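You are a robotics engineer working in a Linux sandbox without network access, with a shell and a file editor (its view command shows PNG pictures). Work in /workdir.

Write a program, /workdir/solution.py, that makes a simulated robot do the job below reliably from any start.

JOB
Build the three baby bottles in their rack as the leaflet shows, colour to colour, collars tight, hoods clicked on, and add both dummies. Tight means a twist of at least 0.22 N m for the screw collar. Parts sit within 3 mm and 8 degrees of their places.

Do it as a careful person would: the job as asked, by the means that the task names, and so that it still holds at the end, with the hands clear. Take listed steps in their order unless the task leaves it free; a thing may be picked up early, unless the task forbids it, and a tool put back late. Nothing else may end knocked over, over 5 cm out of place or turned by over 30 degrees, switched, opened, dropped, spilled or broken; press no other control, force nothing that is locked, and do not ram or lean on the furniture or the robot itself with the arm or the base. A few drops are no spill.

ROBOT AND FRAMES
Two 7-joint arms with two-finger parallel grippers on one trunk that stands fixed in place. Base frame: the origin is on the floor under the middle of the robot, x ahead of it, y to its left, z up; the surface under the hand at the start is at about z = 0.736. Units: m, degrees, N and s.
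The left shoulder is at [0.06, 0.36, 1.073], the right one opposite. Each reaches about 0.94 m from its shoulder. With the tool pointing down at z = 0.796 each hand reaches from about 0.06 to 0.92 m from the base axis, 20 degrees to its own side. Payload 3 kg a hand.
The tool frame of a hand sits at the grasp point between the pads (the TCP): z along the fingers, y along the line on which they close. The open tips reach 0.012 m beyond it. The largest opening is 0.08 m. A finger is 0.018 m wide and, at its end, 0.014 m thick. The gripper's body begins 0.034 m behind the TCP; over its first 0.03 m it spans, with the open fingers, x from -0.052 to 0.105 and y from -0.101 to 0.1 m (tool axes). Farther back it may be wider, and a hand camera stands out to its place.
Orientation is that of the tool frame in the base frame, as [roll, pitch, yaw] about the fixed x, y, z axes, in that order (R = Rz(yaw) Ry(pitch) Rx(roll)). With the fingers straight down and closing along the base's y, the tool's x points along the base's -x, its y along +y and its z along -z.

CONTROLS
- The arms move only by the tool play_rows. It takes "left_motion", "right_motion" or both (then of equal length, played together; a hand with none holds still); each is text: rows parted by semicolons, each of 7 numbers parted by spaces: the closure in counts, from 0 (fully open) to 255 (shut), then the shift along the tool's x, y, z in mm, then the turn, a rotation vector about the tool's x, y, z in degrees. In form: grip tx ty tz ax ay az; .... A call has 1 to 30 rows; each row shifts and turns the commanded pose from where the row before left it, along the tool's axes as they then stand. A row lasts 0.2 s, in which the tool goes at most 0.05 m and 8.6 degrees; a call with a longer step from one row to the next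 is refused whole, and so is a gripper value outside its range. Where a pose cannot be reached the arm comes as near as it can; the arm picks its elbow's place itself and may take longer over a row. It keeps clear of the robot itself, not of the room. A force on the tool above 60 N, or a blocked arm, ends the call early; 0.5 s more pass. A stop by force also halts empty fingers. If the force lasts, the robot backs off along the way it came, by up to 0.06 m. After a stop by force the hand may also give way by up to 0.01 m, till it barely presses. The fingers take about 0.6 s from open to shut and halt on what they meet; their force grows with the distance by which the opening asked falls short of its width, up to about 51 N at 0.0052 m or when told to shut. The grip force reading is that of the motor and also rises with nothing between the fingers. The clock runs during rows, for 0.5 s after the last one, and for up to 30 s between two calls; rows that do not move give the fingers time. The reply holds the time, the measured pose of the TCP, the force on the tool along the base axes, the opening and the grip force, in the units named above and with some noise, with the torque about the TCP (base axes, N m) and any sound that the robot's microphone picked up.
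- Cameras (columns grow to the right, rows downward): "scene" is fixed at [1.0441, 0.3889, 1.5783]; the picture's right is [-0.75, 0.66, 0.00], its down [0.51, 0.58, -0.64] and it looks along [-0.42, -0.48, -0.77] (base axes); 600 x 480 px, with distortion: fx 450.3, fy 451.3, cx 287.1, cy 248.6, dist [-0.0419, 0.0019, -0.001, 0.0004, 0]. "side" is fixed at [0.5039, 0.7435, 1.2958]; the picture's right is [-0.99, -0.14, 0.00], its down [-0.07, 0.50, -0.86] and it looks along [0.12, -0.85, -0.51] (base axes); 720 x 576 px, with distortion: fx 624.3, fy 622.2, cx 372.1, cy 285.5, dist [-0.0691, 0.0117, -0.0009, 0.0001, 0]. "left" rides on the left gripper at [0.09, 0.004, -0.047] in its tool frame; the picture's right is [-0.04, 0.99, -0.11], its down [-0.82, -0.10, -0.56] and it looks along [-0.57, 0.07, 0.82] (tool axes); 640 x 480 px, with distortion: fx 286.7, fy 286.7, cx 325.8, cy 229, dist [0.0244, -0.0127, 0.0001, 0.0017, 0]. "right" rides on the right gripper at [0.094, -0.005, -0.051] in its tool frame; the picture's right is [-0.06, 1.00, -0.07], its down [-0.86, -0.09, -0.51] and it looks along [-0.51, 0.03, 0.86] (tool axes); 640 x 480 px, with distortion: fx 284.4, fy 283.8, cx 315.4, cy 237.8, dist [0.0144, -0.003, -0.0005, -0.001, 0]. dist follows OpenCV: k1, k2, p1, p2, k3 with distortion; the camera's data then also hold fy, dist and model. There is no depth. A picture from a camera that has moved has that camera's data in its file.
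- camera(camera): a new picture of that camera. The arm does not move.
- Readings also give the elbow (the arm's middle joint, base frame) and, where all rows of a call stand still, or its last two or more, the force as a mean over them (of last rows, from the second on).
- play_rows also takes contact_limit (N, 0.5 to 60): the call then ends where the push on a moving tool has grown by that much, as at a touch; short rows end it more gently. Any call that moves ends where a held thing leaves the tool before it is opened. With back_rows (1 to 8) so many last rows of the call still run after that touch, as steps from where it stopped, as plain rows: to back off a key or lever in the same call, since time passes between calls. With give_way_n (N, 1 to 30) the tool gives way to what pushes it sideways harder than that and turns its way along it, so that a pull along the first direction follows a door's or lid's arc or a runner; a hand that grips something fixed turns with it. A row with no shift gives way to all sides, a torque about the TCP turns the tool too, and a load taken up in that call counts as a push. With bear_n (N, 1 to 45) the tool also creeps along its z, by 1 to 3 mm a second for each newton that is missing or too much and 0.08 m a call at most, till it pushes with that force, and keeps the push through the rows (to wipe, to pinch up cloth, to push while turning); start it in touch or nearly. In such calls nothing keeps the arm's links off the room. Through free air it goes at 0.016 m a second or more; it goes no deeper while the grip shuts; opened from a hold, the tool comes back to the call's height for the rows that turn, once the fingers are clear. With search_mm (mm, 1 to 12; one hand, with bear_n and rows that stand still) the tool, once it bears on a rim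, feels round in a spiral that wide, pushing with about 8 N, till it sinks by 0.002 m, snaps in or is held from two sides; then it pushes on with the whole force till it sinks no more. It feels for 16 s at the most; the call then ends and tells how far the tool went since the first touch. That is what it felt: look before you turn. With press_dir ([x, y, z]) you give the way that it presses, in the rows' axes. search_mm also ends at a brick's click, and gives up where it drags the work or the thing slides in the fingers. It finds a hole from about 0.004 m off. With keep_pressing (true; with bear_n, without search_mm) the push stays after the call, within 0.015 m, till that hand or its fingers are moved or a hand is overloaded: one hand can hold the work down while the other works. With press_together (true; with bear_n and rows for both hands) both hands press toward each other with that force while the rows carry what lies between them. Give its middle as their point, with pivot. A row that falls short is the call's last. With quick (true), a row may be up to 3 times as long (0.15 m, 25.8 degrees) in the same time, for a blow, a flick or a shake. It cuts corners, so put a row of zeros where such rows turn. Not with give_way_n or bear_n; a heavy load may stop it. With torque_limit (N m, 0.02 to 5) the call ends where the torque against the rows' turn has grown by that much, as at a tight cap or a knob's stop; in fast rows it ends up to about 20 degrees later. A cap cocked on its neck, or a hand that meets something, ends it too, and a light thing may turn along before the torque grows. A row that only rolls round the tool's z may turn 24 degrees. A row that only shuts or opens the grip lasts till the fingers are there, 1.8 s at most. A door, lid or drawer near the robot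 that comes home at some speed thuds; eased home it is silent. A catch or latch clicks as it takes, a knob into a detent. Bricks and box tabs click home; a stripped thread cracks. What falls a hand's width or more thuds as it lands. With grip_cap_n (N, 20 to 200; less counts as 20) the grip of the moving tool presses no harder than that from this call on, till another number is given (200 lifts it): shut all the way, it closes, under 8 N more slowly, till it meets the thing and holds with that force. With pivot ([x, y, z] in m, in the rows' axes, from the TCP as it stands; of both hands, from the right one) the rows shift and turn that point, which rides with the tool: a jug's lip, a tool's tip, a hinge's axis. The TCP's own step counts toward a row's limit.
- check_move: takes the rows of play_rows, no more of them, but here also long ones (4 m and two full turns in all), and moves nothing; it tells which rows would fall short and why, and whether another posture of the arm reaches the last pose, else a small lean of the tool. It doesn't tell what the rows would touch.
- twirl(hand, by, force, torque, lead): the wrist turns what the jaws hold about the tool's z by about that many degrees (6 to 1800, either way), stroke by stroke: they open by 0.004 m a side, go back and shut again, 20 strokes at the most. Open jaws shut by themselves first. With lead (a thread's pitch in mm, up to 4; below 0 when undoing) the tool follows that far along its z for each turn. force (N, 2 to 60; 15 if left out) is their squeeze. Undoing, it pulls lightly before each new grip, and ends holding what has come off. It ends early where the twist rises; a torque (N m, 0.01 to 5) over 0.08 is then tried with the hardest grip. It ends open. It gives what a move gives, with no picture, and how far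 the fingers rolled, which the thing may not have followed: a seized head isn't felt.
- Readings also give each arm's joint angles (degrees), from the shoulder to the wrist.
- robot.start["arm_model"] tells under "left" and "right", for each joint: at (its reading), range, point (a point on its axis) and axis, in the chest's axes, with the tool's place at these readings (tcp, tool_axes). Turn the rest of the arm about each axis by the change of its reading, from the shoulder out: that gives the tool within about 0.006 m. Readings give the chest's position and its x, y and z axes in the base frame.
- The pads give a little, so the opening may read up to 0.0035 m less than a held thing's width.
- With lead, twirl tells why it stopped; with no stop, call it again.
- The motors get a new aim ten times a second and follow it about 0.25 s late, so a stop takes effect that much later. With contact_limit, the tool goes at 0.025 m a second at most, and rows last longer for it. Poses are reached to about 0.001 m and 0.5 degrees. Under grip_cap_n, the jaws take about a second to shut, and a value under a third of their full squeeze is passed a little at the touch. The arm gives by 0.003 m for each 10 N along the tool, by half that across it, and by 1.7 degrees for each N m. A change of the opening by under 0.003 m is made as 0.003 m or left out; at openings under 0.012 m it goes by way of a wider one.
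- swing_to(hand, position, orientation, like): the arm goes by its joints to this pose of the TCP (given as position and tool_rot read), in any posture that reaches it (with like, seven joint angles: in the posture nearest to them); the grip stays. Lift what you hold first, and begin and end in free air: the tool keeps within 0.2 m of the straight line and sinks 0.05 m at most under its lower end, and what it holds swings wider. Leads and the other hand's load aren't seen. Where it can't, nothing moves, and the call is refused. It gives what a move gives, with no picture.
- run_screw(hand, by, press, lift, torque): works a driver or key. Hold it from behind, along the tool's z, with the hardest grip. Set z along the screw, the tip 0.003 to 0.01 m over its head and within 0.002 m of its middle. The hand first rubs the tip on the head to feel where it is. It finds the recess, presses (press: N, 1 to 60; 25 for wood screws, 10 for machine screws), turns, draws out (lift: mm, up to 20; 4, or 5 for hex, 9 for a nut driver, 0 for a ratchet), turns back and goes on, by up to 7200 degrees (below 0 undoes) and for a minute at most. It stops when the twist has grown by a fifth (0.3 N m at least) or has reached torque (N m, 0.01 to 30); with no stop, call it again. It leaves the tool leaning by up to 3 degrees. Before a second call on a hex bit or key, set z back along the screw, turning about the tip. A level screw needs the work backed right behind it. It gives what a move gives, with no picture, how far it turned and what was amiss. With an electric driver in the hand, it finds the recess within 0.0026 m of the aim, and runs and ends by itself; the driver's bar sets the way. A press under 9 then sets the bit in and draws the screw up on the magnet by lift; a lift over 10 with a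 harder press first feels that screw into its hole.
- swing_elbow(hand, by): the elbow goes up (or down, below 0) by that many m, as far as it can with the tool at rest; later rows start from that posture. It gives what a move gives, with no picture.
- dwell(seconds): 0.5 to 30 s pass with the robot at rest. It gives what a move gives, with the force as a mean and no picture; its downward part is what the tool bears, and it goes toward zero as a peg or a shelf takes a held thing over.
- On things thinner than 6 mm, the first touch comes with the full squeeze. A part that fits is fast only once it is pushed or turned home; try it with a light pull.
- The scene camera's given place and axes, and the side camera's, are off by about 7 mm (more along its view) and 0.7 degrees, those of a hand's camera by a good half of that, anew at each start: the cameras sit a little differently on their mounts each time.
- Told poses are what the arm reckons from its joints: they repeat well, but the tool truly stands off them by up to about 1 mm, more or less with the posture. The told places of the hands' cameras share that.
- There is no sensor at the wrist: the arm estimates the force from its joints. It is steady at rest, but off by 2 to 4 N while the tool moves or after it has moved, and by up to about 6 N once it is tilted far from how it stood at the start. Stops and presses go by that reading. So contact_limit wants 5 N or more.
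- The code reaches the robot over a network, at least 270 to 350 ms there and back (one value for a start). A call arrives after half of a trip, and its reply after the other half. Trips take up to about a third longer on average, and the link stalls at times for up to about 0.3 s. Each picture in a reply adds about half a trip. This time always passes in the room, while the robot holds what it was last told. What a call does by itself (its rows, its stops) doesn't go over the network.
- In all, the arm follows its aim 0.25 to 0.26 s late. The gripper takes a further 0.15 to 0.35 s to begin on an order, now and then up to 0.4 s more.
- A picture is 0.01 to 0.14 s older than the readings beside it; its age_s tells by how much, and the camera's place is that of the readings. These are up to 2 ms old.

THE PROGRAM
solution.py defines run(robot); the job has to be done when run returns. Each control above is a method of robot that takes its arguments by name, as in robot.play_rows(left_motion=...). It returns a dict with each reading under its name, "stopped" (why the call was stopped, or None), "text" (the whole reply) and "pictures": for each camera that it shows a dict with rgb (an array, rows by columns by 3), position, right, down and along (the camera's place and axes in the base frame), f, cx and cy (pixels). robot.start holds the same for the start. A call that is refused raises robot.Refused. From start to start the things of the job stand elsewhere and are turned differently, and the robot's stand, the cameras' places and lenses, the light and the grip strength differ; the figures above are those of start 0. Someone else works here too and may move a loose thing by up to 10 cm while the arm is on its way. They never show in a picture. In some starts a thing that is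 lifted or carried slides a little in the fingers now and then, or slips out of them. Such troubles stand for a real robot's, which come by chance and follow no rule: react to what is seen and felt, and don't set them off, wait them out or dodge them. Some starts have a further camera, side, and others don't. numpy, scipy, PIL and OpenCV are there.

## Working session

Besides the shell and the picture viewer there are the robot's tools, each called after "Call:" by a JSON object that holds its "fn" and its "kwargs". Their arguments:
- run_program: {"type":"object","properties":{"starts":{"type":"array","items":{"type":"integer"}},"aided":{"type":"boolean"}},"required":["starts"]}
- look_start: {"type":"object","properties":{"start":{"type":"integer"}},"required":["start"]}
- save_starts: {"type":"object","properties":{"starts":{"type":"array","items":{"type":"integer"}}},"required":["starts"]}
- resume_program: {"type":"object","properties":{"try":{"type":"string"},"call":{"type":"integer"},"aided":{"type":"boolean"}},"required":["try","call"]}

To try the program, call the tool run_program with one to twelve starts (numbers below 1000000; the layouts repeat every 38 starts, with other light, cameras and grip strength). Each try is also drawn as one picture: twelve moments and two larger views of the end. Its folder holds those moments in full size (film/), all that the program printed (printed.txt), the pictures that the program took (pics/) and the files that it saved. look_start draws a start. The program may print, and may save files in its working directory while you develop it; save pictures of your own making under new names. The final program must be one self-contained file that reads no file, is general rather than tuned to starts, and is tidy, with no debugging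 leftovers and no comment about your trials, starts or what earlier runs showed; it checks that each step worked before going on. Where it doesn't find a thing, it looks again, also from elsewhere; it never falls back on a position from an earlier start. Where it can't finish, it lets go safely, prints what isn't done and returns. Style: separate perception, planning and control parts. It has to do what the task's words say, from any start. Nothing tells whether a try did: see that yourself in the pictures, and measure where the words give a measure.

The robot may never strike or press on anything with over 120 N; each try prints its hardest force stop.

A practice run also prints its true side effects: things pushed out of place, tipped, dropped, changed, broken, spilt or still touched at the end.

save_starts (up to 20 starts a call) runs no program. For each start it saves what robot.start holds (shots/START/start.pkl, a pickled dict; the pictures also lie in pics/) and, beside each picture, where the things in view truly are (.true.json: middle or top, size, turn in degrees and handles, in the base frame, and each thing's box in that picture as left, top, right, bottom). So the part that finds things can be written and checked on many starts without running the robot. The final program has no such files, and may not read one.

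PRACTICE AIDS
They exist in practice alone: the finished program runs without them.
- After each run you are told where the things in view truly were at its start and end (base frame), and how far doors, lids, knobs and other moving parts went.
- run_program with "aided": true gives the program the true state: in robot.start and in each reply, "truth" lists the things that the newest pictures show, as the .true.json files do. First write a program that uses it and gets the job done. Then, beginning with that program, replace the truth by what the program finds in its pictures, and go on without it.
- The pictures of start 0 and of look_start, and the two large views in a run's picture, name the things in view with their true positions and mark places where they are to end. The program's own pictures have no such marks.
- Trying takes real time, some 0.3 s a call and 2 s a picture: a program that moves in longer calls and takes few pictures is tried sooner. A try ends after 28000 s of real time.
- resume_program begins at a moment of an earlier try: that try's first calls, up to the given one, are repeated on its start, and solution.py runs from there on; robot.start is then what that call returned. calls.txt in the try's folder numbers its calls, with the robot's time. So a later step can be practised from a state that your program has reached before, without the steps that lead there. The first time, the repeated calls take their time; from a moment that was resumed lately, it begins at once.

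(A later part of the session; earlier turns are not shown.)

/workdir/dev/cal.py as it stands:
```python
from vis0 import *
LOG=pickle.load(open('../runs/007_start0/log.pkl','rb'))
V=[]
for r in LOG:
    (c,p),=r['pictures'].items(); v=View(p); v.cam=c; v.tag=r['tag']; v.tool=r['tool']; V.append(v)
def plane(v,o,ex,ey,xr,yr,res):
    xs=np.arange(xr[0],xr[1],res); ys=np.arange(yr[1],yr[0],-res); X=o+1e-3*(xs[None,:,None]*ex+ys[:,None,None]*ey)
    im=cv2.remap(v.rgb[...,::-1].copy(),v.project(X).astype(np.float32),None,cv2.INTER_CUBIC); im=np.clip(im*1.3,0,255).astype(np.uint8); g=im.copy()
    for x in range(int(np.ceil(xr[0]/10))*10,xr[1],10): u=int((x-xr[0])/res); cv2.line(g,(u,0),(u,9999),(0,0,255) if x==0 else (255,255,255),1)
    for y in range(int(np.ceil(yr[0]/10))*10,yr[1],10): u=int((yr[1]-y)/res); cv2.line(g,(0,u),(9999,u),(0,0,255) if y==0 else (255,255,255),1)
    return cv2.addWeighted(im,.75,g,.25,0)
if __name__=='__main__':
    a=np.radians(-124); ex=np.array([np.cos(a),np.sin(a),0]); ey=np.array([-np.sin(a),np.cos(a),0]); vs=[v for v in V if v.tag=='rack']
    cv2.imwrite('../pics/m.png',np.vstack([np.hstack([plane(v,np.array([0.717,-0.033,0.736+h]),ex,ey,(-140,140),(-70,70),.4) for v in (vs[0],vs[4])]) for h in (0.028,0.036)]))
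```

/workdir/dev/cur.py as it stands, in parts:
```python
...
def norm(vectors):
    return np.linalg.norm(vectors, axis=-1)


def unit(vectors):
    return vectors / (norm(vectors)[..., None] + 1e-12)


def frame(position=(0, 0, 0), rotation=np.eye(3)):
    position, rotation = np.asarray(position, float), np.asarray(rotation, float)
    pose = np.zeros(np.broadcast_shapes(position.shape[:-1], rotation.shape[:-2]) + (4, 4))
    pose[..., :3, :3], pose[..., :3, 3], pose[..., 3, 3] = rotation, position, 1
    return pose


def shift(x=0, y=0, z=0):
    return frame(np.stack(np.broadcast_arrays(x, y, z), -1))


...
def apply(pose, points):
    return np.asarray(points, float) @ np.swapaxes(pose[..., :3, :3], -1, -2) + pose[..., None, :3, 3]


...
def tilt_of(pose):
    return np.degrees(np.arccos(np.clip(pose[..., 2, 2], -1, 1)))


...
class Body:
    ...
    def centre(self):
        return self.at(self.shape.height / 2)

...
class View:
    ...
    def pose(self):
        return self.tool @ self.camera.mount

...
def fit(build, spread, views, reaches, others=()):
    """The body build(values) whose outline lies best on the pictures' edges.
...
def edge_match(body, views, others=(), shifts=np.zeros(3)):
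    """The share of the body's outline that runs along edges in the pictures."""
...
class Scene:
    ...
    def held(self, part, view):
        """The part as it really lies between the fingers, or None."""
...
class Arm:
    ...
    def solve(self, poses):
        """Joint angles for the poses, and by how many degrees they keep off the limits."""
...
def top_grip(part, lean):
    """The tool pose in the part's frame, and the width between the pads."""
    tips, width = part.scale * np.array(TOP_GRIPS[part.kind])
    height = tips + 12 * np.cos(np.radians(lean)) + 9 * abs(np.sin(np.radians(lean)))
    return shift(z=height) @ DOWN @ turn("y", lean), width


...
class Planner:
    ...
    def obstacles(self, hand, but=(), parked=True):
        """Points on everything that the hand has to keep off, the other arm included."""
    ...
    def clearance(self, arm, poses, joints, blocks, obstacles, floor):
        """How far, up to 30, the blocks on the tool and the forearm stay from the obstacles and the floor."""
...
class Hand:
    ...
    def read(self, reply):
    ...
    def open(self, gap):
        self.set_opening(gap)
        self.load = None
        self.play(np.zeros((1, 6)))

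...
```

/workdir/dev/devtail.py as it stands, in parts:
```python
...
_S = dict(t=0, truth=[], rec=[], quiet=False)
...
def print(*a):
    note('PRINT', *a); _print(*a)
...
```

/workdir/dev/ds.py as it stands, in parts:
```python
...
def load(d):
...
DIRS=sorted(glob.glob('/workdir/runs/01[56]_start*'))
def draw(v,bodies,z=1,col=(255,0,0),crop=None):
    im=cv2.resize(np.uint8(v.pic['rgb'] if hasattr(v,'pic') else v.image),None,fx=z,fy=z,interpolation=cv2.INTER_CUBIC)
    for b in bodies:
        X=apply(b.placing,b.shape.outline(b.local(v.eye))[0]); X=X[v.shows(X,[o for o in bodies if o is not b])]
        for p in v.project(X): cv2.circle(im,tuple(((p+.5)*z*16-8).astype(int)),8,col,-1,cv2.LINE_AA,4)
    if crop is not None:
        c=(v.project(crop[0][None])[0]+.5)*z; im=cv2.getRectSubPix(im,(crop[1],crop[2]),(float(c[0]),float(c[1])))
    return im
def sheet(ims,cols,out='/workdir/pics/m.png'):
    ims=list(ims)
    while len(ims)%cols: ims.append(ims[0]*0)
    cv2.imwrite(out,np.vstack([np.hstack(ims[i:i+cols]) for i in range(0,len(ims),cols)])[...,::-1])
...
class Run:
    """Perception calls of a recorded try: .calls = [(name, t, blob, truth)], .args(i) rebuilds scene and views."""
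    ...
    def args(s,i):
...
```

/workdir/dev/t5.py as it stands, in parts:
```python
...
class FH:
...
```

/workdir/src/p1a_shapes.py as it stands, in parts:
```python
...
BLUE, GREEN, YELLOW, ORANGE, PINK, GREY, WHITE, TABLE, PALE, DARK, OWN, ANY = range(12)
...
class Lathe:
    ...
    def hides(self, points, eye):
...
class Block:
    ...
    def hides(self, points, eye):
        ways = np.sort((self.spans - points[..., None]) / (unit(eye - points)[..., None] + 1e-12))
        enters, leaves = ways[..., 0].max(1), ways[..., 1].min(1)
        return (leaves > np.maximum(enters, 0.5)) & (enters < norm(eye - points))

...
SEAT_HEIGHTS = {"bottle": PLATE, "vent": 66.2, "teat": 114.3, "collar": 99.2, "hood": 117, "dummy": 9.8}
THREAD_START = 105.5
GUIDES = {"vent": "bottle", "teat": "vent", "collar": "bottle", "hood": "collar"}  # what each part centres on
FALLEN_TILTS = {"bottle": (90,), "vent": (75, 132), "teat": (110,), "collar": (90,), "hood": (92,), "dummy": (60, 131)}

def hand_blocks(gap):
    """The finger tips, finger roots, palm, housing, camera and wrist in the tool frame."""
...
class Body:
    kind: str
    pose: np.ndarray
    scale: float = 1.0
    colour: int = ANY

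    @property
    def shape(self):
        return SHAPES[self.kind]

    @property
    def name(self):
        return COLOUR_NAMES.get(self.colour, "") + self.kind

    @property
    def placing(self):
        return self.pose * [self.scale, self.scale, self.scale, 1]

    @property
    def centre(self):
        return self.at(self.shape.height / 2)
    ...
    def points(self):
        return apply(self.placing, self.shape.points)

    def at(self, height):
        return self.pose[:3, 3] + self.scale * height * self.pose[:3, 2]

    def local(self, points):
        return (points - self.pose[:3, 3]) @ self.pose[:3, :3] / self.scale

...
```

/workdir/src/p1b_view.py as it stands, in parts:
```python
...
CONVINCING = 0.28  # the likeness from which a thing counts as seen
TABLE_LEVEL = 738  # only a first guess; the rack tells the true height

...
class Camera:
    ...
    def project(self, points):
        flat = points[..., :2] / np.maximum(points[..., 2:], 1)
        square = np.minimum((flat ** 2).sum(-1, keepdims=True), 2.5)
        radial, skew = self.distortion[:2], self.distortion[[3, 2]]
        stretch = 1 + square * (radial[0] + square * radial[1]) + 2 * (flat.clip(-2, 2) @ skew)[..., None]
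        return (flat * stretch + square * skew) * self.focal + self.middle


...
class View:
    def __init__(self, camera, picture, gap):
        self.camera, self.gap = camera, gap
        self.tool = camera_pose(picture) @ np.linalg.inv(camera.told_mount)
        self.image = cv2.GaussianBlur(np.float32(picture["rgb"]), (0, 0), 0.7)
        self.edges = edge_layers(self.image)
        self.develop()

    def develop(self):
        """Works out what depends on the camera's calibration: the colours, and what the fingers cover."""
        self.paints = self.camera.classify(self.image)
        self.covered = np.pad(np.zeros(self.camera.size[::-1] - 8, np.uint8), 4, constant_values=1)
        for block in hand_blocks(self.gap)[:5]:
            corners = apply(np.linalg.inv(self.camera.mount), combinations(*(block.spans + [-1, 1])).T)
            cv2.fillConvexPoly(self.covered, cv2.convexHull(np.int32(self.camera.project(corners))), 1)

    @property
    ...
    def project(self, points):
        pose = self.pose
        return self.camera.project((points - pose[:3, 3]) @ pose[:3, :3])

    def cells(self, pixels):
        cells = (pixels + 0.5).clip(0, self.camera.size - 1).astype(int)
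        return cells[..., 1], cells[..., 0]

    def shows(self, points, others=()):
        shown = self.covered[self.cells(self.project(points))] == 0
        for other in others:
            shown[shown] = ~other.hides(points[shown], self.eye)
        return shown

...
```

Call:
{"fn": "run_program", "kwargs": {"starts": [32,25], "aided": true}}

```text
start 32: the program ran to its end; ended at 223 s after 111 calls; force stops 0; side effects: none; picture: runs/018_start32/film.png
truly, at the start (base frame, m): bottle rack middle [0.479, 0.283, 0.757], turned -77.0 degrees; baby bottle middle [0.326, 0.526, 0.794], turned -36.0 degrees; air vent middle [0.49, 0.031, 0.77], turned -134.0 degrees; bottle teat middle [0.632, 0.297, 0.758], turned 100.0 degrees; baby bottle middle [0.584, 0.776, 0.794], turned 34.0 degrees; air vent middle [0.767, -0.031, 0.77], turned 176.0 degrees; bottle teat middle [0.594, 0.019, 0.758], turned -53.0 degrees; baby bottle middle [0.603, 0.405, 0.794], turned 44.0 degrees; air vent middle [0.83, 0.005, 0.776], turned -147.0 degrees; bottle teat middle [0.728, 0.312, 0.758], turned 134.0 degrees; baby dummy middle [0.603, 0.118, 0.761], turned -162.0 degrees; baby dummy middle [0.678, -0.025, 0.761], turned 172.0 degrees; screw collar middle [0.564, 0.471, 0.751], turned -15.0 degrees; bottle hood middle [0.89, 0.177, 0.759], turned 92.0 degrees; screw collar middle [0.381, 0.747, 0.751], turned -107.0 degrees; bottle hood middle [0.631, -0.099, 0.759], turned -142.0 degrees
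truly, at the end (base frame, m): bottle rack middle [0.479, 0.283, 0.757], turned -77.0 degrees; baby bottle middle [0.326, 0.526, 0.794], turned -36.0 degrees; air vent middle [0.49, 0.031, 0.77], turned -134.0 degrees; bottle teat middle [0.632, 0.297, 0.758], turned 100.0 degrees; baby bottle middle [0.584, 0.776, 0.794], turned 34.0 degrees; air vent middle [0.767, -0.031, 0.77], turned 176.0 degrees; bottle teat middle [0.592, 0.018, 0.758], turned -53.0 degrees; baby bottle middle [0.603, 0.405, 0.794], turned 44.0 degrees; air vent middle [0.83, 0.005, 0.776], turned -147.0 degrees; bottle teat middle [0.728, 0.312, 0.758], turned 134.0 degrees; baby dummy middle [0.603, 0.118, 0.761], turned -162.0 degrees; baby dummy middle [0.678, -0.025, 0.761], turned 172.0 degrees; screw collar middle [0.564, 0.471, 0.751], turned -15.0 degrees; bottle hood middle [0.89, 0.177, 0.759], turned 92.0 degrees; screw collar middle [0.381, 0.747, 0.751], turned -107.0 degrees; bottle hood middle [0.631, -0.099, 0.759], turned -142.0 degrees

start 25: the program ran to its end; ended at 220 s after 108 calls; force stops 1, the hardest at 110 N; side effects: none; picture: runs/018_start25/film.png
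truly, at the start (base frame, m): bottle rack middle [0.593, 0.279, 0.764], turned -171.0 degrees; baby bottle middle [0.454, 0.373, 0.798], turned -25.0 degrees; air vent middle [0.573, -0.028, 0.776], turned 36.0 degrees; bottle teat middle [0.52, 0.64, 0.765], turned 19.0 degrees; baby bottle middle [0.559, 0.573, 0.798], turned 110.0 degrees; air vent middle [0.81, 0.177, 0.776], turned -65.0 degrees; bottle teat middle [0.664, 0.514, 0.765], turned 174.0 degrees; baby bottle middle [0.795, 0.575, 0.798], turned -92.0 degrees; air vent middle [0.819, -0.242, 0.776], turned -54.0 degrees; bottle teat middle [0.541, 0.375, 0.765], turned 143.0 degrees; baby dummy middle [0.873, 0.095, 0.768], turned 94.0 degrees; baby dummy middle [0.757, -0.159, 0.768], turned 56.0 degrees; screw collar middle [0.589, -0.181, 0.759], turned 118.0 degrees; bottle hood middle [0.732, -0.089, 0.766], turned -37.0 degrees; screw collar middle [0.845, -0.31, 0.759], turned 172.0 degrees; bottle hood middle [0.66, -0.133, 0.766], turned 144.0 degrees
truly, at the end (base frame, m): bottle rack middle [0.593, 0.279, 0.764], turned -171.0 degrees; baby bottle middle [0.454, 0.373, 0.798], turned -25.0 degrees; air vent middle [0.573, -0.028, 0.776], turned 36.0 degrees; bottle teat middle [0.52, 0.64, 0.765], turned 19.0 degrees; baby bottle middle [0.559, 0.573, 0.798], turned 110.0 degrees; air vent middle [0.81, 0.177, 0.776], turned -65.0 degrees; bottle teat middle [0.666, 0.514, 0.765], turned 175.0 degrees; baby bottle middle [0.795, 0.575, 0.798], turned -92.0 degrees; air vent middle [0.819, -0.242, 0.776], turned -54.0 degrees; baby dummy middle [0.873, 0.095, 0.768], turned 94.0 degrees; baby dummy middle [0.757, -0.159, 0.768], turned 56.0 degrees; screw collar middle [0.589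, -0.181, 0.759], turned 118.0 degrees; bottle hood middle [0.732, -0.089, 0.766], turned -37.0 degrees; screw collar middle [0.845, -0.31, 0.759], turned 172.0 degrees; bottle hood middle [0.66, -0.133, 0.766], turned 144.0 degrees; screw collar middle [0.681, 0.06, 0.759], turned -140.0 degrees
```

```bash
cd /workdir && for s in 32 25; do echo == $s; grep -v found runs/018_start$s/notes.txt | cut -c1-170; done; cd dev; cat > t8.py <<'E'
from ds import *
R=Run('018_start25'); ims=[]
for i,c in enumerate(R.calls):
    if c[0]=='held':
        (sc,part,v),k=R.args(i); ims.append(draw(v,[part],2,crop=(part.centre,260,330)))
sheet(ims,5)
E
python3 t8.py
```

```text
== 32
  44 rack [478.2 283.0 757.4] 1.07 0.60
  77  SWING 2.00 [-50.3 -13.9 59.3 151.7 51.8 41.0 67.1]
 118  track teat [-0.1 -0.3 0.2] 0.00 0.60
 124 GRIP (3.3, 25.2) 1.50 26.9 24.0 3.80 [0.1 -0.9 -1.4]
 126  held teat [-2.1 0.8 1.2] [1.5 0.0] 0.46 0.49
 130  held teat [-1.7 0.8 0.8] [3.6 0.1] 0.47 0.51
 130 AFTER 23.8 2.80
 136  track teat [0.1 0.2 0.2] 0.00 0.57
 139  track teat [0.0 0.1 0.2] 0.00 0.59
 145 GRIP (3.3, 25.2) 3 26.9 24.4 2.00 [0.1 -2.1 -0.3]
 146  held teat [-1.9 0.7 1.8] [1.5 0.1] 0.49 0.52
 150  held teat [-1.8 0.7 1.8] [1.5 0.1] 0.50 0.53
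 150 AFTER 24.4 1.70
 156  track teat [-1.4 0.0 0.1] 0.00 0.58
 160  track teat [-0.4 -0.2 0.2] 0.00 0.58
 165 GRIP (5, 25.2) 2.50 26.9 24.8 1.10 [0.1 -0.6 2.1]
 167  held teat [-1.6 0.1 1.5] [3.8 -0.1] 0.50 0.54
 171  held teat [-1.5 0.1 1.5] [3.7 -0.0] 0.50 0.55
 171 AFTER 24.8 1.40
 177  track teat [0.2 -0.4 0.1] 0.00 0.57
 180  track teat [0.0 -0.2 -0.0] 0.00 0.60
 189 GRIP (24.5, 11.8) 2.50 12.6 10.6 6.20 [0.4 0.5 0.4]
 190  held teat [-6.8 0.6 11.7] [10.7 0.5] 0.46 0.47
 194  held teat [-7.8 0.2 12.7] [12.1 0.3] 0.47 0.48
 194 AFTER 10.6 5.30
 201  track teat [-0.9 0.4 -0.0] 0.00 0.60
 204  track teat [0.1 0.1 0.1] 0.00 0.60
 210 GRIP (24.5, 11.8) None 12.6 8.80 20.7 [1.7 1.3 1.0]
 212  held teat [-7.3 0.1 12.5] [16.2 -0.3] 0.18 0.22
 216  held teat [-7.4 0.5 12.4] [14.2 -0.7] 0.19 0.24
 216 AFTER 8.40 19.6
 222  track teat [-0.2 -0.7 0.0] 0.00 0.61
 222 real 174.9 cpu 28.5
== 25
  47 rack [592.9 278.7 764.9] 0.97 0.55
 114  track teat [-0.2 -0.1 0.6] 0.00 0.60
 120 GRIP (3.3, 25.2) 1.50 24.5 21.6 4.60 [-0.5 -0.4 2.2]
 121  held teat [-0.9 0.3 1.6] [11.4 -0.1] 0.33 0.34
 126  held teat [0.5 -0.0 1.2] [16.3 -1.5] 0.36 0.37
 126 AFTER 21.3 3.20
 132  track teat [-1.0 -0.2 0.3] 0.00 0.61
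 136  track teat [-0.1 -0.2 0.3] 0.00 0.61
 141    >> stopped in row 1 (left hand): the held thing left the tool; the commanded pose is now the measured o 
 141 GRIP (3.3, 25.2) 3 24.5 21.0 3.20 [0.1 -0.3 1.1]
 143  held teat [0.4 -0.6 2.1] [19.3 -0.4] 0.36 0.38
 147  held teat [0.2 -0.7 3.6] [25.0 -0.6] 0.37 0.38
 147 AFTER 21.0 3.30
 154  track teat [0.3 -0.5 0.2] 0.00 0.59
 157  track teat [-0.2 0.0 0.1] 0.00 0.59
 163    >> stopped in row 1 (left hand): the held thing left the tool; the commanded pose is now the measured o 
 163 GRIP (5, 25.2) 2.50 24.5 21.0 4.00 [-0.5 0.2 1.5]
 165  held teat [-0.9 -0.4 3.2] [18.8 -0.0] 0.37 0.38
 169  held teat [-0.0 -0.5 3.3] [22.4 -0.4] 0.38 0.38
 169 AFTER 21.0 3.90
 175  track teat [0.9 0.6 0.1] 0.00 0.61
 178  track teat [0.0 -0.1 0.0] 0.00 0.62
 185 GRIP (24.5, 11.8) 2.50 11.5 8.70 18.6 [0.1 1.1 1.2]
 186    >> stopped in row 1 (left hand): the held thing left the tool; the commanded pose is now the measured o 
 186  held teat [-8.4 -0.4 11.8] [9.5 -0.5] 0.38 0.39
 191    >> stopped in row 14 (left hand): the force on the tool passed its limit at 110 N (the readings are fro 
 191  held teat [-3.7 -0.1 9.7] [2.9 0.3] 0.50 0.53
 191 AFTER 8.70 2.90
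 196  track teat [1.7 0.3 -0.0] 0.00 0.62
 199  track teat [0.1 -0.0 -0.1] 0.00 0.59
 206 GRIP (24.5, 11.8) None 11.5 7.60 44.4 [0.3 -0.2 0.7]
 207  held teat [-7.9 -0.4 12.0] [14.9 0.2] 0.13 0.17
 212  held teat [-4.4 -0.2 12.9] [3.5 0.2] 0.16 0.24
 212 AFTER 6.40 37.1
 218  track teat [-0.2 0.3 -0.0] 0.00 0.61
 218 real 170.0 cpu 24.0
```

View /workdir/pics/m.png

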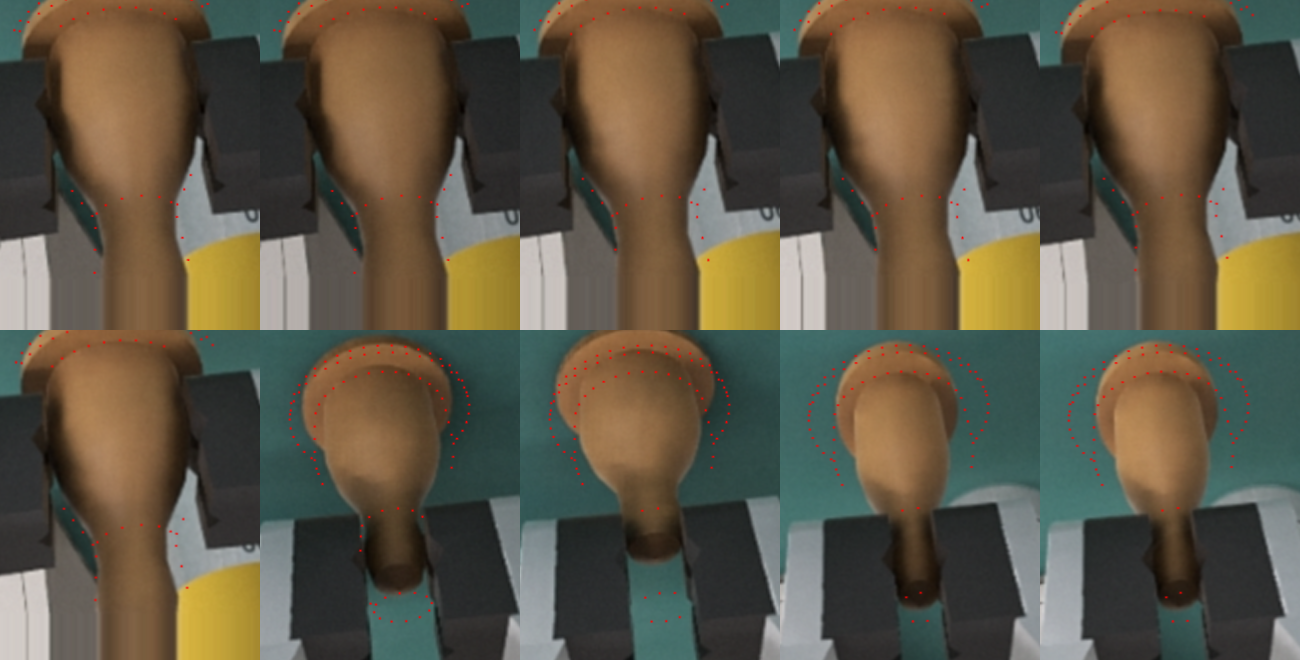

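```bash
cd /workdir && export OMP_NUM_THREADS=1 OPENBLAS_NUM_THREADS=1 && python3 - <<'E'
p='src/p1a_shapes.py'; s=open(p).read()
s=s.replace('''    colour: int = ANY

    @property
    def shape''','''    colour: int = ANY
    squash: float = 1.0  # what a grip leaves of its width along y

    @property
    def stretch(self):
        return self.scale * self.squash ** BULGE

    @property
    def shape''')
s=s.replace("return self.pose * [self.scale, self.scale, self.scale, 1]","return self.pose * [*self.stretch, 1]")
s=s.replace("@ self.pose[:3, :3] / self.scale","@ self.pose[:3, :3] / self.stretch")
s=s.replace("THREAD_START = 105.5\n","THREAD_START = 105.5\nBULGE = np.array([-0.3, 1, -0.3])  # how a squashed teat's three sizes go with its width\n")
open(p,'w').write(s)
E
cd dev; cat > t8.py <<'E'
from ds import *
ims=[]
for r in('018_start32','018_start25'):
  R=Run(r)
  for i,c in enumerate(R.calls):
    if c[0]=='held':
        (sc,part,v),k=R.args(i)
        z=part.pose[:3,2]; x=unit(np.cross(v.tool[:3,1],z)); part=replace(part,pose=frame(part.pose[:3,3],np.array([x,np.cross(z,x),z]).T))
        w=(25.2 if v.gap>15 else 11.8)*part.scale; s0=(v.gap+.5)/w
        class B(Body):
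            stretch=None
        def build(val):
            b=B(part.kind,part.pose@shift(0,val[3],0),part.scale,part.colour); b.stretch=part.scale*(np.array([s0**-.3,s0,1])+val[:3]); return b
        b=fit(build,[.2,.2,.2,1],[v],(3,2,1,1,.5,.5))
        print(c[1],v.gap,round(v.gap/w,2),b.stretch/part.scale,round(edge_match(b,[v]),2))
        if r[-2:]=='32': ims.append(draw(v,[b],2,crop=(part.at(10),260,330)))
sheet(ims,5)
E
python3 t8.py
```

```text
126.2 23.8 0.89 [0.97 0.96 0.98] 0.51
130.6 23.8 0.89 [0.97 0.96 0.98] 0.53
146.4 24.400000000000002 0.91 [1.02 0.97 0.96] 0.53
150.9 24.400000000000002 0.91 [1.02 0.97 0.96] 0.53
167.1 24.8 0.92 [1.   0.97 0.96] 0.55
171.3 24.8 0.92 [1.01 0.97 0.96] 0.56
190.5 10.6 0.84 [1.03 0.87 0.96] 0.52
194.8 10.6 0.84 [1.03 0.87 0.96] 0.55
212.0 8.4 0.67 [1.03 0.74 0.97] 0.56
216.5 8.4 0.67 [1.02 0.74 0.97] 0.54
121.9 21.3 0.87 [1.04 0.9  1.01] 0.41
126.5 21.3 0.87 [1.04 0.89 1.02] 0.42
143.4 21.0 0.86 [1.06 0.87 1.  ] 0.4
147.9 21.0 0.86 [1.06 0.88 1.  ] 0.41
165.1 21.0 0.86 [1.07 0.87 0.98] 0.41
169.6 21.0 0.86 [1.07 0.87 0.98] 0.4
186.5 12.9 1.12 [1.15 0.84 1.  ] 0.46
191.2 8.7 0.76 [1.35 0.91 1.  ] 0.31
207.9 6.4 0.56 [1.05 0.67 0.95] 0.58
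212.5 6.4 0.56 [1.05 0.67 0.95] 0.59
```

View /workdir/pics/m.png

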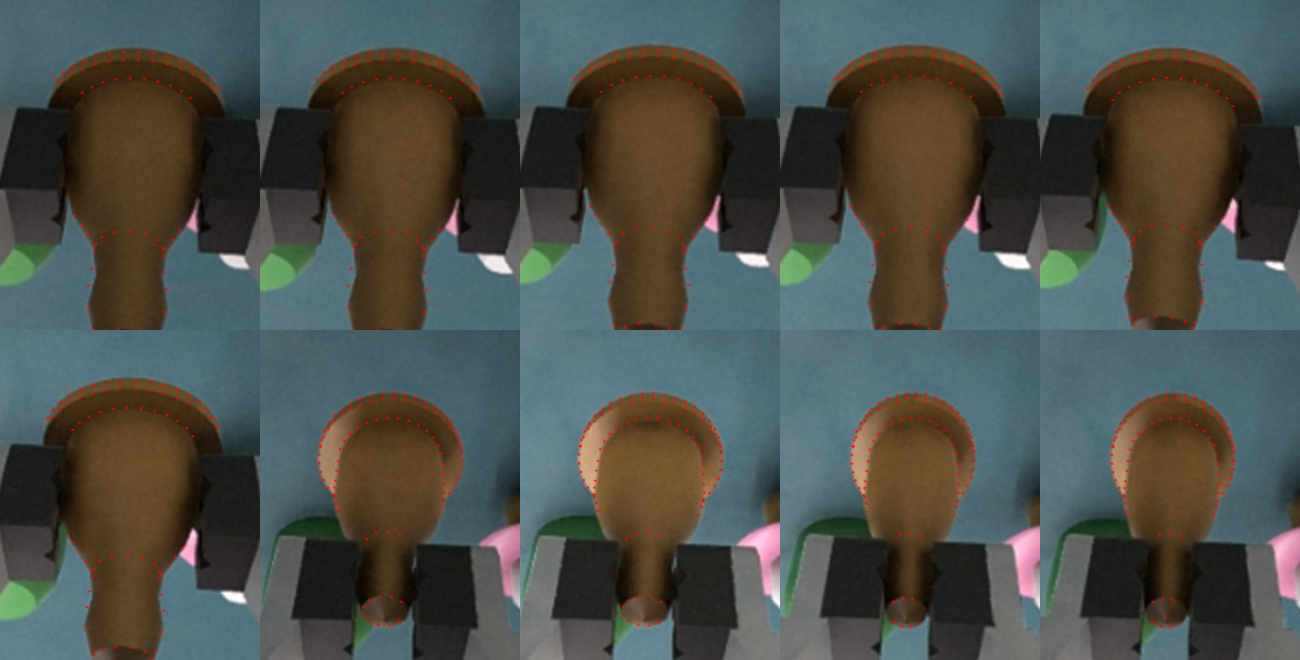

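```bash
cd /workdir && export OMP_NUM_THREADS=1 OPENBLAS_NUM_THREADS=1 && python3 - <<'E'
p='src/p1a_shapes.py'; s=open(p).read()
s=s.replace("np.array([-0.3, 1, -0.3])","np.array([-0.2, 1, 0])")
open(p,'w').write(s)
p='src/p1b_view.py'; s=open(p).read()
s=s.replace('''        self.camera, self.gap = camera, gap
''','''        self.camera, self.gap, self.fingers = camera, gap, hand_blocks(gap)[:5]
''')
s=s.replace('''np.uint8), 4, constant_values=1)
        for block in hand_blocks(self.gap)[:5]:''','''np.uint8), 4, constant_values=OUTSIDE)
        for block in self.fingers:''')
s=s.replace('''            cv2.fillConvexPoly(self.covered, cv2.convexHull(np.int32(self.camera.project(corners))), 1)
''','''            cv2.fillConvexPoly(self.covered[4:-4, 4:-4], cv2.convexHull(np.int32(self.camera.project(corners) - 4)), FINGER)
''')
s=s.replace('''        shown = self.covered[self.cells(self.project(points))] == 0
        for other''','''        cover = self.covered[self.cells(self.project(points))]
        shown, in_hand = cover == 0, (cover == FINGER) & (norm(points - self.tool[:3, 3]) < 45)
        if in_hand.any():
            local = apply(np.linalg.inv(self.tool), points[in_hand])
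            shown[in_hand] = ~np.any([block.hides(local, self.camera.mount[:3, 3]) for block in self.fingers], 0)
        for other''')
s=s.replace("TABLE_LEVEL = 738","FINGER, OUTSIDE = 1, 2  # what may cover a pixel\nTABLE_LEVEL = 738")
open(p,'w').write(s)
E
cd dev; cat > t8.py <<'E'
from ds import *
ims=[]; cur._S['echo']=1
for r in('018_start32','018_start25'):
  R=Run(r)
  for i,c in enumerate(R.calls):
    if c[0]=='held' and R.calls[i-1][0]=='held':
        (sc,part,v),k=R.args(i)
        z=part.pose[:3,2]; x=unit(np.cross(v.tool[:3,1],z)); w=(25.2 if v.gap>15 else 11.8)*part.scale
        part=replace(part,pose=frame(part.pose[:3,3],np.array([x,np.cross(z,x),z]).T),squash=(v.gap+1)/w)
        b=sc.held(part,v)
        ims.append(draw(v,[b],2,crop=(part.at(10),260,330)))
sheet(ims,5)
E
python3 t8.py
```

```text
   0  held teat [-1.4 0.7 1.1] [0.8 0.3] 0.50 0.52
   0  held teat [-0.3 0.7 0.8] [3.3 0.0] 0.52 0.55
   0  held teat [-0.5 0.1 0.9] [4.1 -0.2] 0.51 0.54
   0  held teat [-2.5 -0.1 2.7] [1.2 0.1] 0.51 0.54
   0  held teat [-0.8 0.4 1.1] [2.8 -0.1] 0.50 0.54
   0  held teat [0.0 0.1 0.0] [0.6 -0.1] 0.41 0.41
   0  held teat [-0.7 -0.7 0.8] [1.3 -0.7] 0.42 0.42
   0  held teat [-1.6 -0.5 1.5] [-0.6 0.3] 0.41 0.41
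   0  held teat [3.8 -0.4 1.3] [-5.8 0.3] 0.42 0.50
   0  held teat [1.3 -0.6 -2.0] [-3.3 -0.6] 0.51 0.55
```

View /workdir/pics/m.png

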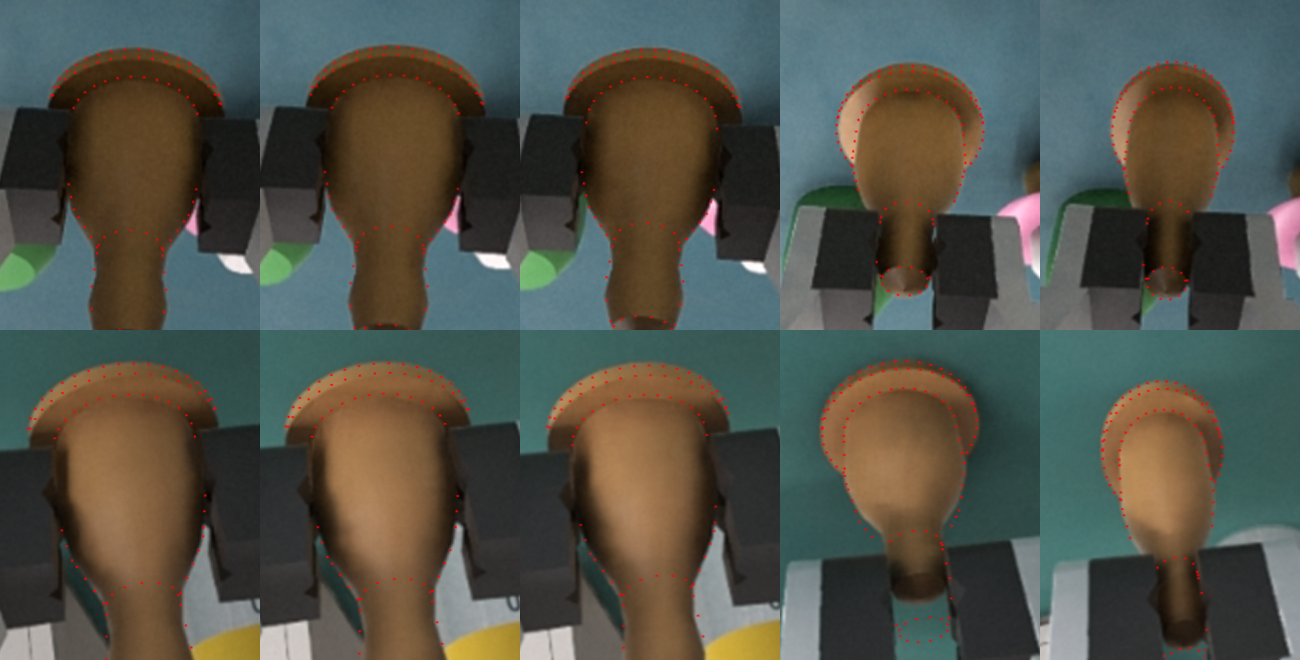

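```bash
cd /workdir/dev && export OMP_NUM_THREADS=1 OPENBLAS_NUM_THREADS=1
cat > t9.py <<'E'
from ds import *
from t5 import FH
for n in (10,13,20,35,2):
    d=[d for d in DIRS if d.endswith('start%d'%n)][0]
    sc,H=pickle.load(open(d+'/scene.pkl','rb')); pl=Planner(sc,H)
    for s in sc.steps[:15]: s.placed=s.done=True
    sc.loose=[p for p in sc.loose if p.kind=='dummy']
    print(n,'rack',sc.rack.centre,np.degrees(np.arctan2(*sc.rack.pose[1::-1,0])).round(),round(sc.rack.scale,2),[(p.centre.round(),round(tilt_of(p.pose))) for p in sc.loose])
    for s in sc.steps[15:]:
        seat=sc.seat(s)
        for h in H:
            ob=pl.obstacles(h); o=[]
            for lean in (-60,-52,-44,-36,-10,0,5,10,15,20,28):
                g,w=top_grip(seat,lean); P=seat.pose@pl.SPINS@g; J,sp=h.arm.solve(P); room=pl.clearance(h.arm,P,J,hand_blocks(w+12),ob,sc.level)
                i=room.argmax(); j=np.where(sp>0,room,-99).argmax(); o.append('%d:%d(%d)/%d'%(lean,room[i],sp[i],np.where(sp>0,room,-99)[j]))
                if lean==10: q=J[i].round()
            print('  ',s.label,h.side[0],' '.join(o),q)
print(H[0].arm.low,H[0].arm.high,H[1].arm.low,H[1].arm.high)
E
python3 t9.py
```

```text
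10 rack [ 594.08 -122.34  749.05] -99.0 0.94 [(array([ 686., -455.,  754.]), 0), (array([ 362., -488.,  753.]), 0)]
   dummy 1 l -60:-31(-17)/-31 -52:-19(-25)/-19 -44:-5(-25)/-6 -36:9(-8)/-16 -10:0(11)/0 0:-3(24)/-3 5:0(17)/0 10:-2(11)/-2 15:-3(5)/-3 20:-3(2)/-3 28:-3(0)/-10 [  41.   42.    0.  104.  -12.   25. -139.]
   dummy 1 r -60:-31(22)/-31 -52:-19(-8)/-19 -44:-5(-17)/-16 -36:9(-27)/-21 -10:0(3)/0 0:-3(13)/-3 5:0(8)/0 10:-2(3)/-2 15:-3(0)/-3 20:-3(0)/-3 28:-3(2)/-3 [  28.   33.    0.  123.  -21.   18. -122.]
   dummy 2 l -60:-31(-26)/-31 -52:-19(-27)/-19 -44:-5(-16)/-18 -36:9(0)/9 -10:0(18)/0 0:-3(31)/-3 5:0(24)/0 10:-2(18)/-2 15:-2(13)/-2 20:-3(9)/-3 28:-3(6)/-3 [  47.   49.    0.   91.  -11.   33. -134.]
   dummy 2 r -60:-31(28)/-31 -52:-19(0)/-19 -44:-5(-6)/-5 -36:9(-26)/-14 -10:0(-2)/-8 0:-3(8)/-3 5:0(2)/0 10:-2(-2)/-14 15:-2(-4)/-16 20:-3(-4)/-19 28:-3(-1)/-12 [  20.   28.    0.  133.  -25.   12. -125.]
13 rack [ 567.31 -141.55  756.78] -80.0 1.0 [(array([ 699., -466.,  761.]), 0), (array([ 498., -645.,  755.]), 60)]
   dummy 1 l -60:-29(-18)/-29 -52:-16(-25)/-16 -44:-3(-26)/-26 -36:11(-17)/-29 -10:3(15)/3 0:0(23)/0 5:0(19)/0 10:-1(15)/-1 15:-1(13)/-1 20:-1(12)/-1 28:-1(14)/-1 [  45.   40.    0.  105.  -17.   30. -110.]
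   dummy 1 r -60:-29(0)/-29 -52:-16(-4)/-16 -44:-3(-11)/-3 -36:11(-55)/-9 -10:3(-4)/-15 0:0(9)/0 5:0(2)/0 10:-1(-4)/-15 15:-1(-90)/-16 20:-1(-90)/-20 28:-1(-7)/-18 [  27.   26.    0.  135.  -18.   10. -146.]
   dummy 2 l -60:-29(-29)/-29 -52:-16(-24)/-17 -44:-3(-13)/-31 -36:11(-8)/11 -10:2(26)/2 0:0(30)/0 5:0(30)/0 10:0(26)/0 15:-1(24)/-1 20:-1(22)/-1 28:-1(22)/-1 [  50.   52.    0.   84.  -13.   41. -110.]
   dummy 2 r -60:-29(-2)/-29 -52:-16(0)/-16 -44:-3(-3)/-3 -36:11(-29)/6 -10:2(-7)/-15 0:0(7)/0 5:0(0)/-7 10:0(-7)/-15 15:-1(-90)/-16 20:-1(-90)/-17 28:-1(-90)/-18 [  18.   24.    0.  140.  -12.    6. -160.]
20 rack [793.16 133.29 755.53] 103.0 1.04 [(array([ 792., -437.,  759.]), 0), (array([ 915., -372.,  761.]), 0)]
   dummy 1 l -60:-27(-90)/-31 -52:-14(-90)/-31 -44:-7(-90)/-31 -36:-4(-90)/-30 -10:1(-90)/-13 0:-1(-90)/-99 5:-3(-90)/-99 10:-3(-90)/-16 15:-17(-25)/-25 20:-14(-90)/-29 28:-13(-90)/-29 [18. 78.  0. 34.  5. 84. 27.]
   dummy 1 r -60:-27(-90)/-99 -52:-15(-90)/-99 -44:-12(-90)/-99 -36:-4(-90)/-99 -10:1(-90)/-99 0:-1(-90)/-99 5:-5(-90)/-99 10:-3(-90)/-99 15:-14(-90)/-99 20:-18(-90)/-99 28:-3(-90)/-99 [ 32.  76.   0.  48.   1. 443.  19.]
   dummy 2 l -60:-27(-90)/-27 -52:-14(0)/-18 -44:-6(-90)/-16 -36:-7(-90)/-24 -10:3(-90)/-13 0:-1(16)/-1 5:-3(5)/-3 10:-7(-90)/-12 15:-3(-90)/-14 20:-7(-90)/-18 28:-13(-90)/-22 [12. 79.  0. 34.  5. 81. 30.]
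   dummy 2 r -60:-27(-90)/-99 -52:-14(-90)/-99 -44:-10(-90)/-99 -36:-10(-90)/-99 -10:5(-90)/-99 0:-1(-90)/-99 5:-3(-90)/-99 10:-12(-90)/-99 15:-3(-90)/-99 20:-18(-90)/-99 28:-16(-90)/-99 [ 35.  88.   0.  34.   9.  84. 125.]
35 rack [583.76 255.31 761.52] 97.0 0.97 [(array([ 870., -183.,  764.]), 0), (array([ 757., -200.,  758.]), 69)]
   dummy 1 l -60:-30(-18)/-30 -52:-18(-14)/-18 -44:-4(4)/-4 -36:2(10)/2 -10:1(28)/1 0:-3(14)/-3 5:-1(21)/-1 10:-3(28)/-3 15:-4(36)/-4 20:-4(43)/-4 28:-4(41)/-4 [ 14.  34.   0. 113.   6.  43.  19.]
   dummy 1 r -60:-30(18)/-30 -52:-18(17)/-18 -44:-4(-90)/-14 -36:0(-90)/-22 -10:-6(-90)/-12 0:-3(-90)/-99 5:-1(-90)/-10 10:-3(-90)/-17 15:-8(-90)/-25 20:-4(-90)/-29 28:-9(-90)/-29 [45. 63.  0. 54.  6. 73. 32.]
   dummy 2 l -60:-30(35)/-30 -52:-18(-8)/-18 -44:-4(0)/-4 -36:0(0)/0 -10:1(26)/1 0:-3(11)/-3 5:-1(19)/-1 10:-3(26)/-3 15:-3(33)/-3 20:-4(41)/-4 28:-4(45)/-4 [  5.  31.   0. 118.   4.  41.  12.]
   dummy 2 r -60:-30(-7)/-30 -52:-18(-90)/-23 -44:-4(-90)/-30 -36:0(-90)/-30 -10:-13(-90)/-99 0:-21(-90)/-99 5:-10(-90)/-99 10:-3(-90)/-99 15:-3(-90)/-99 20:-4(-90)/-99 28:-9(-90)/-29 [44. 58.  0. 62.  7. 79. 34.]
2 rack [ 602.85 -128.34  755.65] -100.0 1.06 [(array([ 522., -332.,  760.]), 0), (array([ 497., -640.,  760.]), 0)]
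   dummy 1 l -60:-27(-18)/-27 -52:-14(-26)/-14 -44:0(-23)/-10 -36:13(-5)/-16 -10:4(12)/4 0:0(25)/0 5:0(18)/0 10:0(12)/0 15:0(7)/0 20:0(2)/0 28:0(0)/0 [  40.   42.    0.  103.  -11.   27. -140.]
   dummy 1 r -60:-27(-3)/-27 -52:-14(-10)/-14 -44:0(-19)/-12 -36:13(-24)/-26 -10:4(4)/4 0:0(15)/0 5:0(9)/0 10:0(4)/0 15:0(1)/0 20:0(0)/0 28:0(2)/0 [  28.   32.    0.  122.  -19.   19. -124.]
   dummy 2 l -60:-27(-28)/-27 -52:-14(-25)/-14 -44:0(-14)/-12 -36:13(0)/13 -10:5(20)/5 0:0(31)/0 5:0(26)/0 10:0(20)/0 15:0(15)/0 20:0(11)/0 28:0(7)/0 [  47.   50.    0.   88.  -11.   35. -134.]
   dummy 2 r -60:-27(0)/-27 -52:-14(0)/-14 -44:0(-7)/-10 -36:13(-28)/-17 -10:5(-1)/1 0:0(9)/0 5:0(3)/0 10:0(-1)/-10 15:0(-4)/-16 20:0(-4)/-19 28:0(-1)/-10 [  19.   26.    0.  134.  -23.   12. -128.]
[-149.  -84. -149.   42. -149.   14. -194.] [149.  84. 149. 168. 149. 164. 104.] [-149.  -84. -149.   42. -149.   14. -194.] [149.  84. 149. 168. 149. 164. 104.]
```

```bash
cd /workdir/dev && export OMP_NUM_THREADS=1 OPENBLAS_NUM_THREADS=1 && cat truth.py leaf.py | cut -c1-220; cat handm.py | cut -c1-250
```

```text
import pickle, json, glob, numpy as np
def things(s):
    T={}
    for f in sorted(glob.glob(f'/workdir/shots/{s}/pics/*.true.json')):
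        for t in json.load(open(f))['things']:
            T[(t['name'],tuple(t['centre']))]=t
    return list(T.values())
import cv2, numpy as np, pickle
im=cv2.imread('runs/005_start0/pics/006_right.png')[::-1,::-1].copy()
src=(np.array([[1213,140],[1910,69],[1900,654],[1198,555]],np.float32)-[960,0])/1.5
W,H=600,400
Hm=cv2.getPerspectiveTransform(src.astype(np.float32),np.float32([[0,0],[W,0],[W,H],[0,H]]))
ref=cv2.warpPerspective(im,Hm,(W,H),flags=cv2.INTER_CUBIC)
sift=cv2.AffineFeature_create(cv2.SIFT_create(),3)
k0,d0=sift.detectAndCompute(cv2.GaussianBlur(cv2.cvtColor(ref,6),(0,0),1.0),None)
s2=cv2.SIFT_create(contrastThreshold=0.02)
fl=cv2.FlannBasedMatcher(); fl.add([d0]); fl.train()
outs=[]
for s in range(38):
    st=pickle.load(open(f'shots/{s}/start.pkl','rb')); best=(0,ref*0)
    for c,p in st['pictures'].items():
        I=cv2.resize(p['rgb'][...,::-1],None,fx=2,fy=2,interpolation=cv2.INTER_CUBIC)
        k,d=s2.detectAndCompute(cv2.cvtColor(I,6),None)
        m=[x for x in fl.match(d) if x.distance<200]
        if len(m)<10: continue
        A=np.float32([k[x.queryIdx].pt for x in m]);B=np.float32([k0[x.trainIdx].pt for x in m])
        h,inl=cv2.findHomography(B,A,cv2.USAC_MAGSAC,4,maxIters=20000)
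        if h is not None and inl.sum()>best[0]: best=(inl.sum(),cv2.warpPerspective(I,np.linalg.inv(h),(W,H)))
    o=cv2.resize(best[1][40:260],(400,147),interpolation=cv2.INTER_AREA); o=np.clip(o*(220/np.maximum(1,np.percentile(o,70,axis=(0,1)))),0,255).astype(np.uint8); cv2.putText(o,str(s),(350,130),0,0.7,(0,0,255),2); outs.ap
outs+=[outs[0]*0]*2
cv2.imwrite('pics/m.png',np.vstack([np.hstack(outs[i:i+4]) for i in range(0,40,4)]))
from cal import *
import itertools
B=[(-20,20,-103,103,-60,-34),(-32,32,-104,104,-128,-60),(70,108,-20,20,-72,-30),(25,80,-8,8,-90,-55),(-54,-28,-22,22,-92,-45),(-48,48,-48,48,-260,-110),(-9,9,40,54,-10,12),(-11,11,40,67,-34,-10),(-9,9,-54,-40,-10,12),(-11,11,-67,-40,-34,-10)]
ims=[]
for v in [v for v in V if v.tag=='hand']:
    _,p,R=v.tool; im=cv2.resize(v.rgb[...,::-1],None,fx=2,fy=2,interpolation=cv2.INTER_CUBIC); im=np.clip(im*1.5,0,255).astype(np.uint8)
    for b in B:
        c=np.array(list(itertools.product(b[:2],b[2:4],b[4:]))); uv=(v.project(p+c@R.T*1e-3)*2).astype(int)
        for i in range(8):
            for k in (1,2,4):
                if not i&k: cv2.line(im,tuple(uv[i]),tuple(uv[i|k]),(0,0,255),1)
    ims.append(im[100:800,450:1150])
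cv2.imwrite('../pics/m.png',np.hstack(ims))
```

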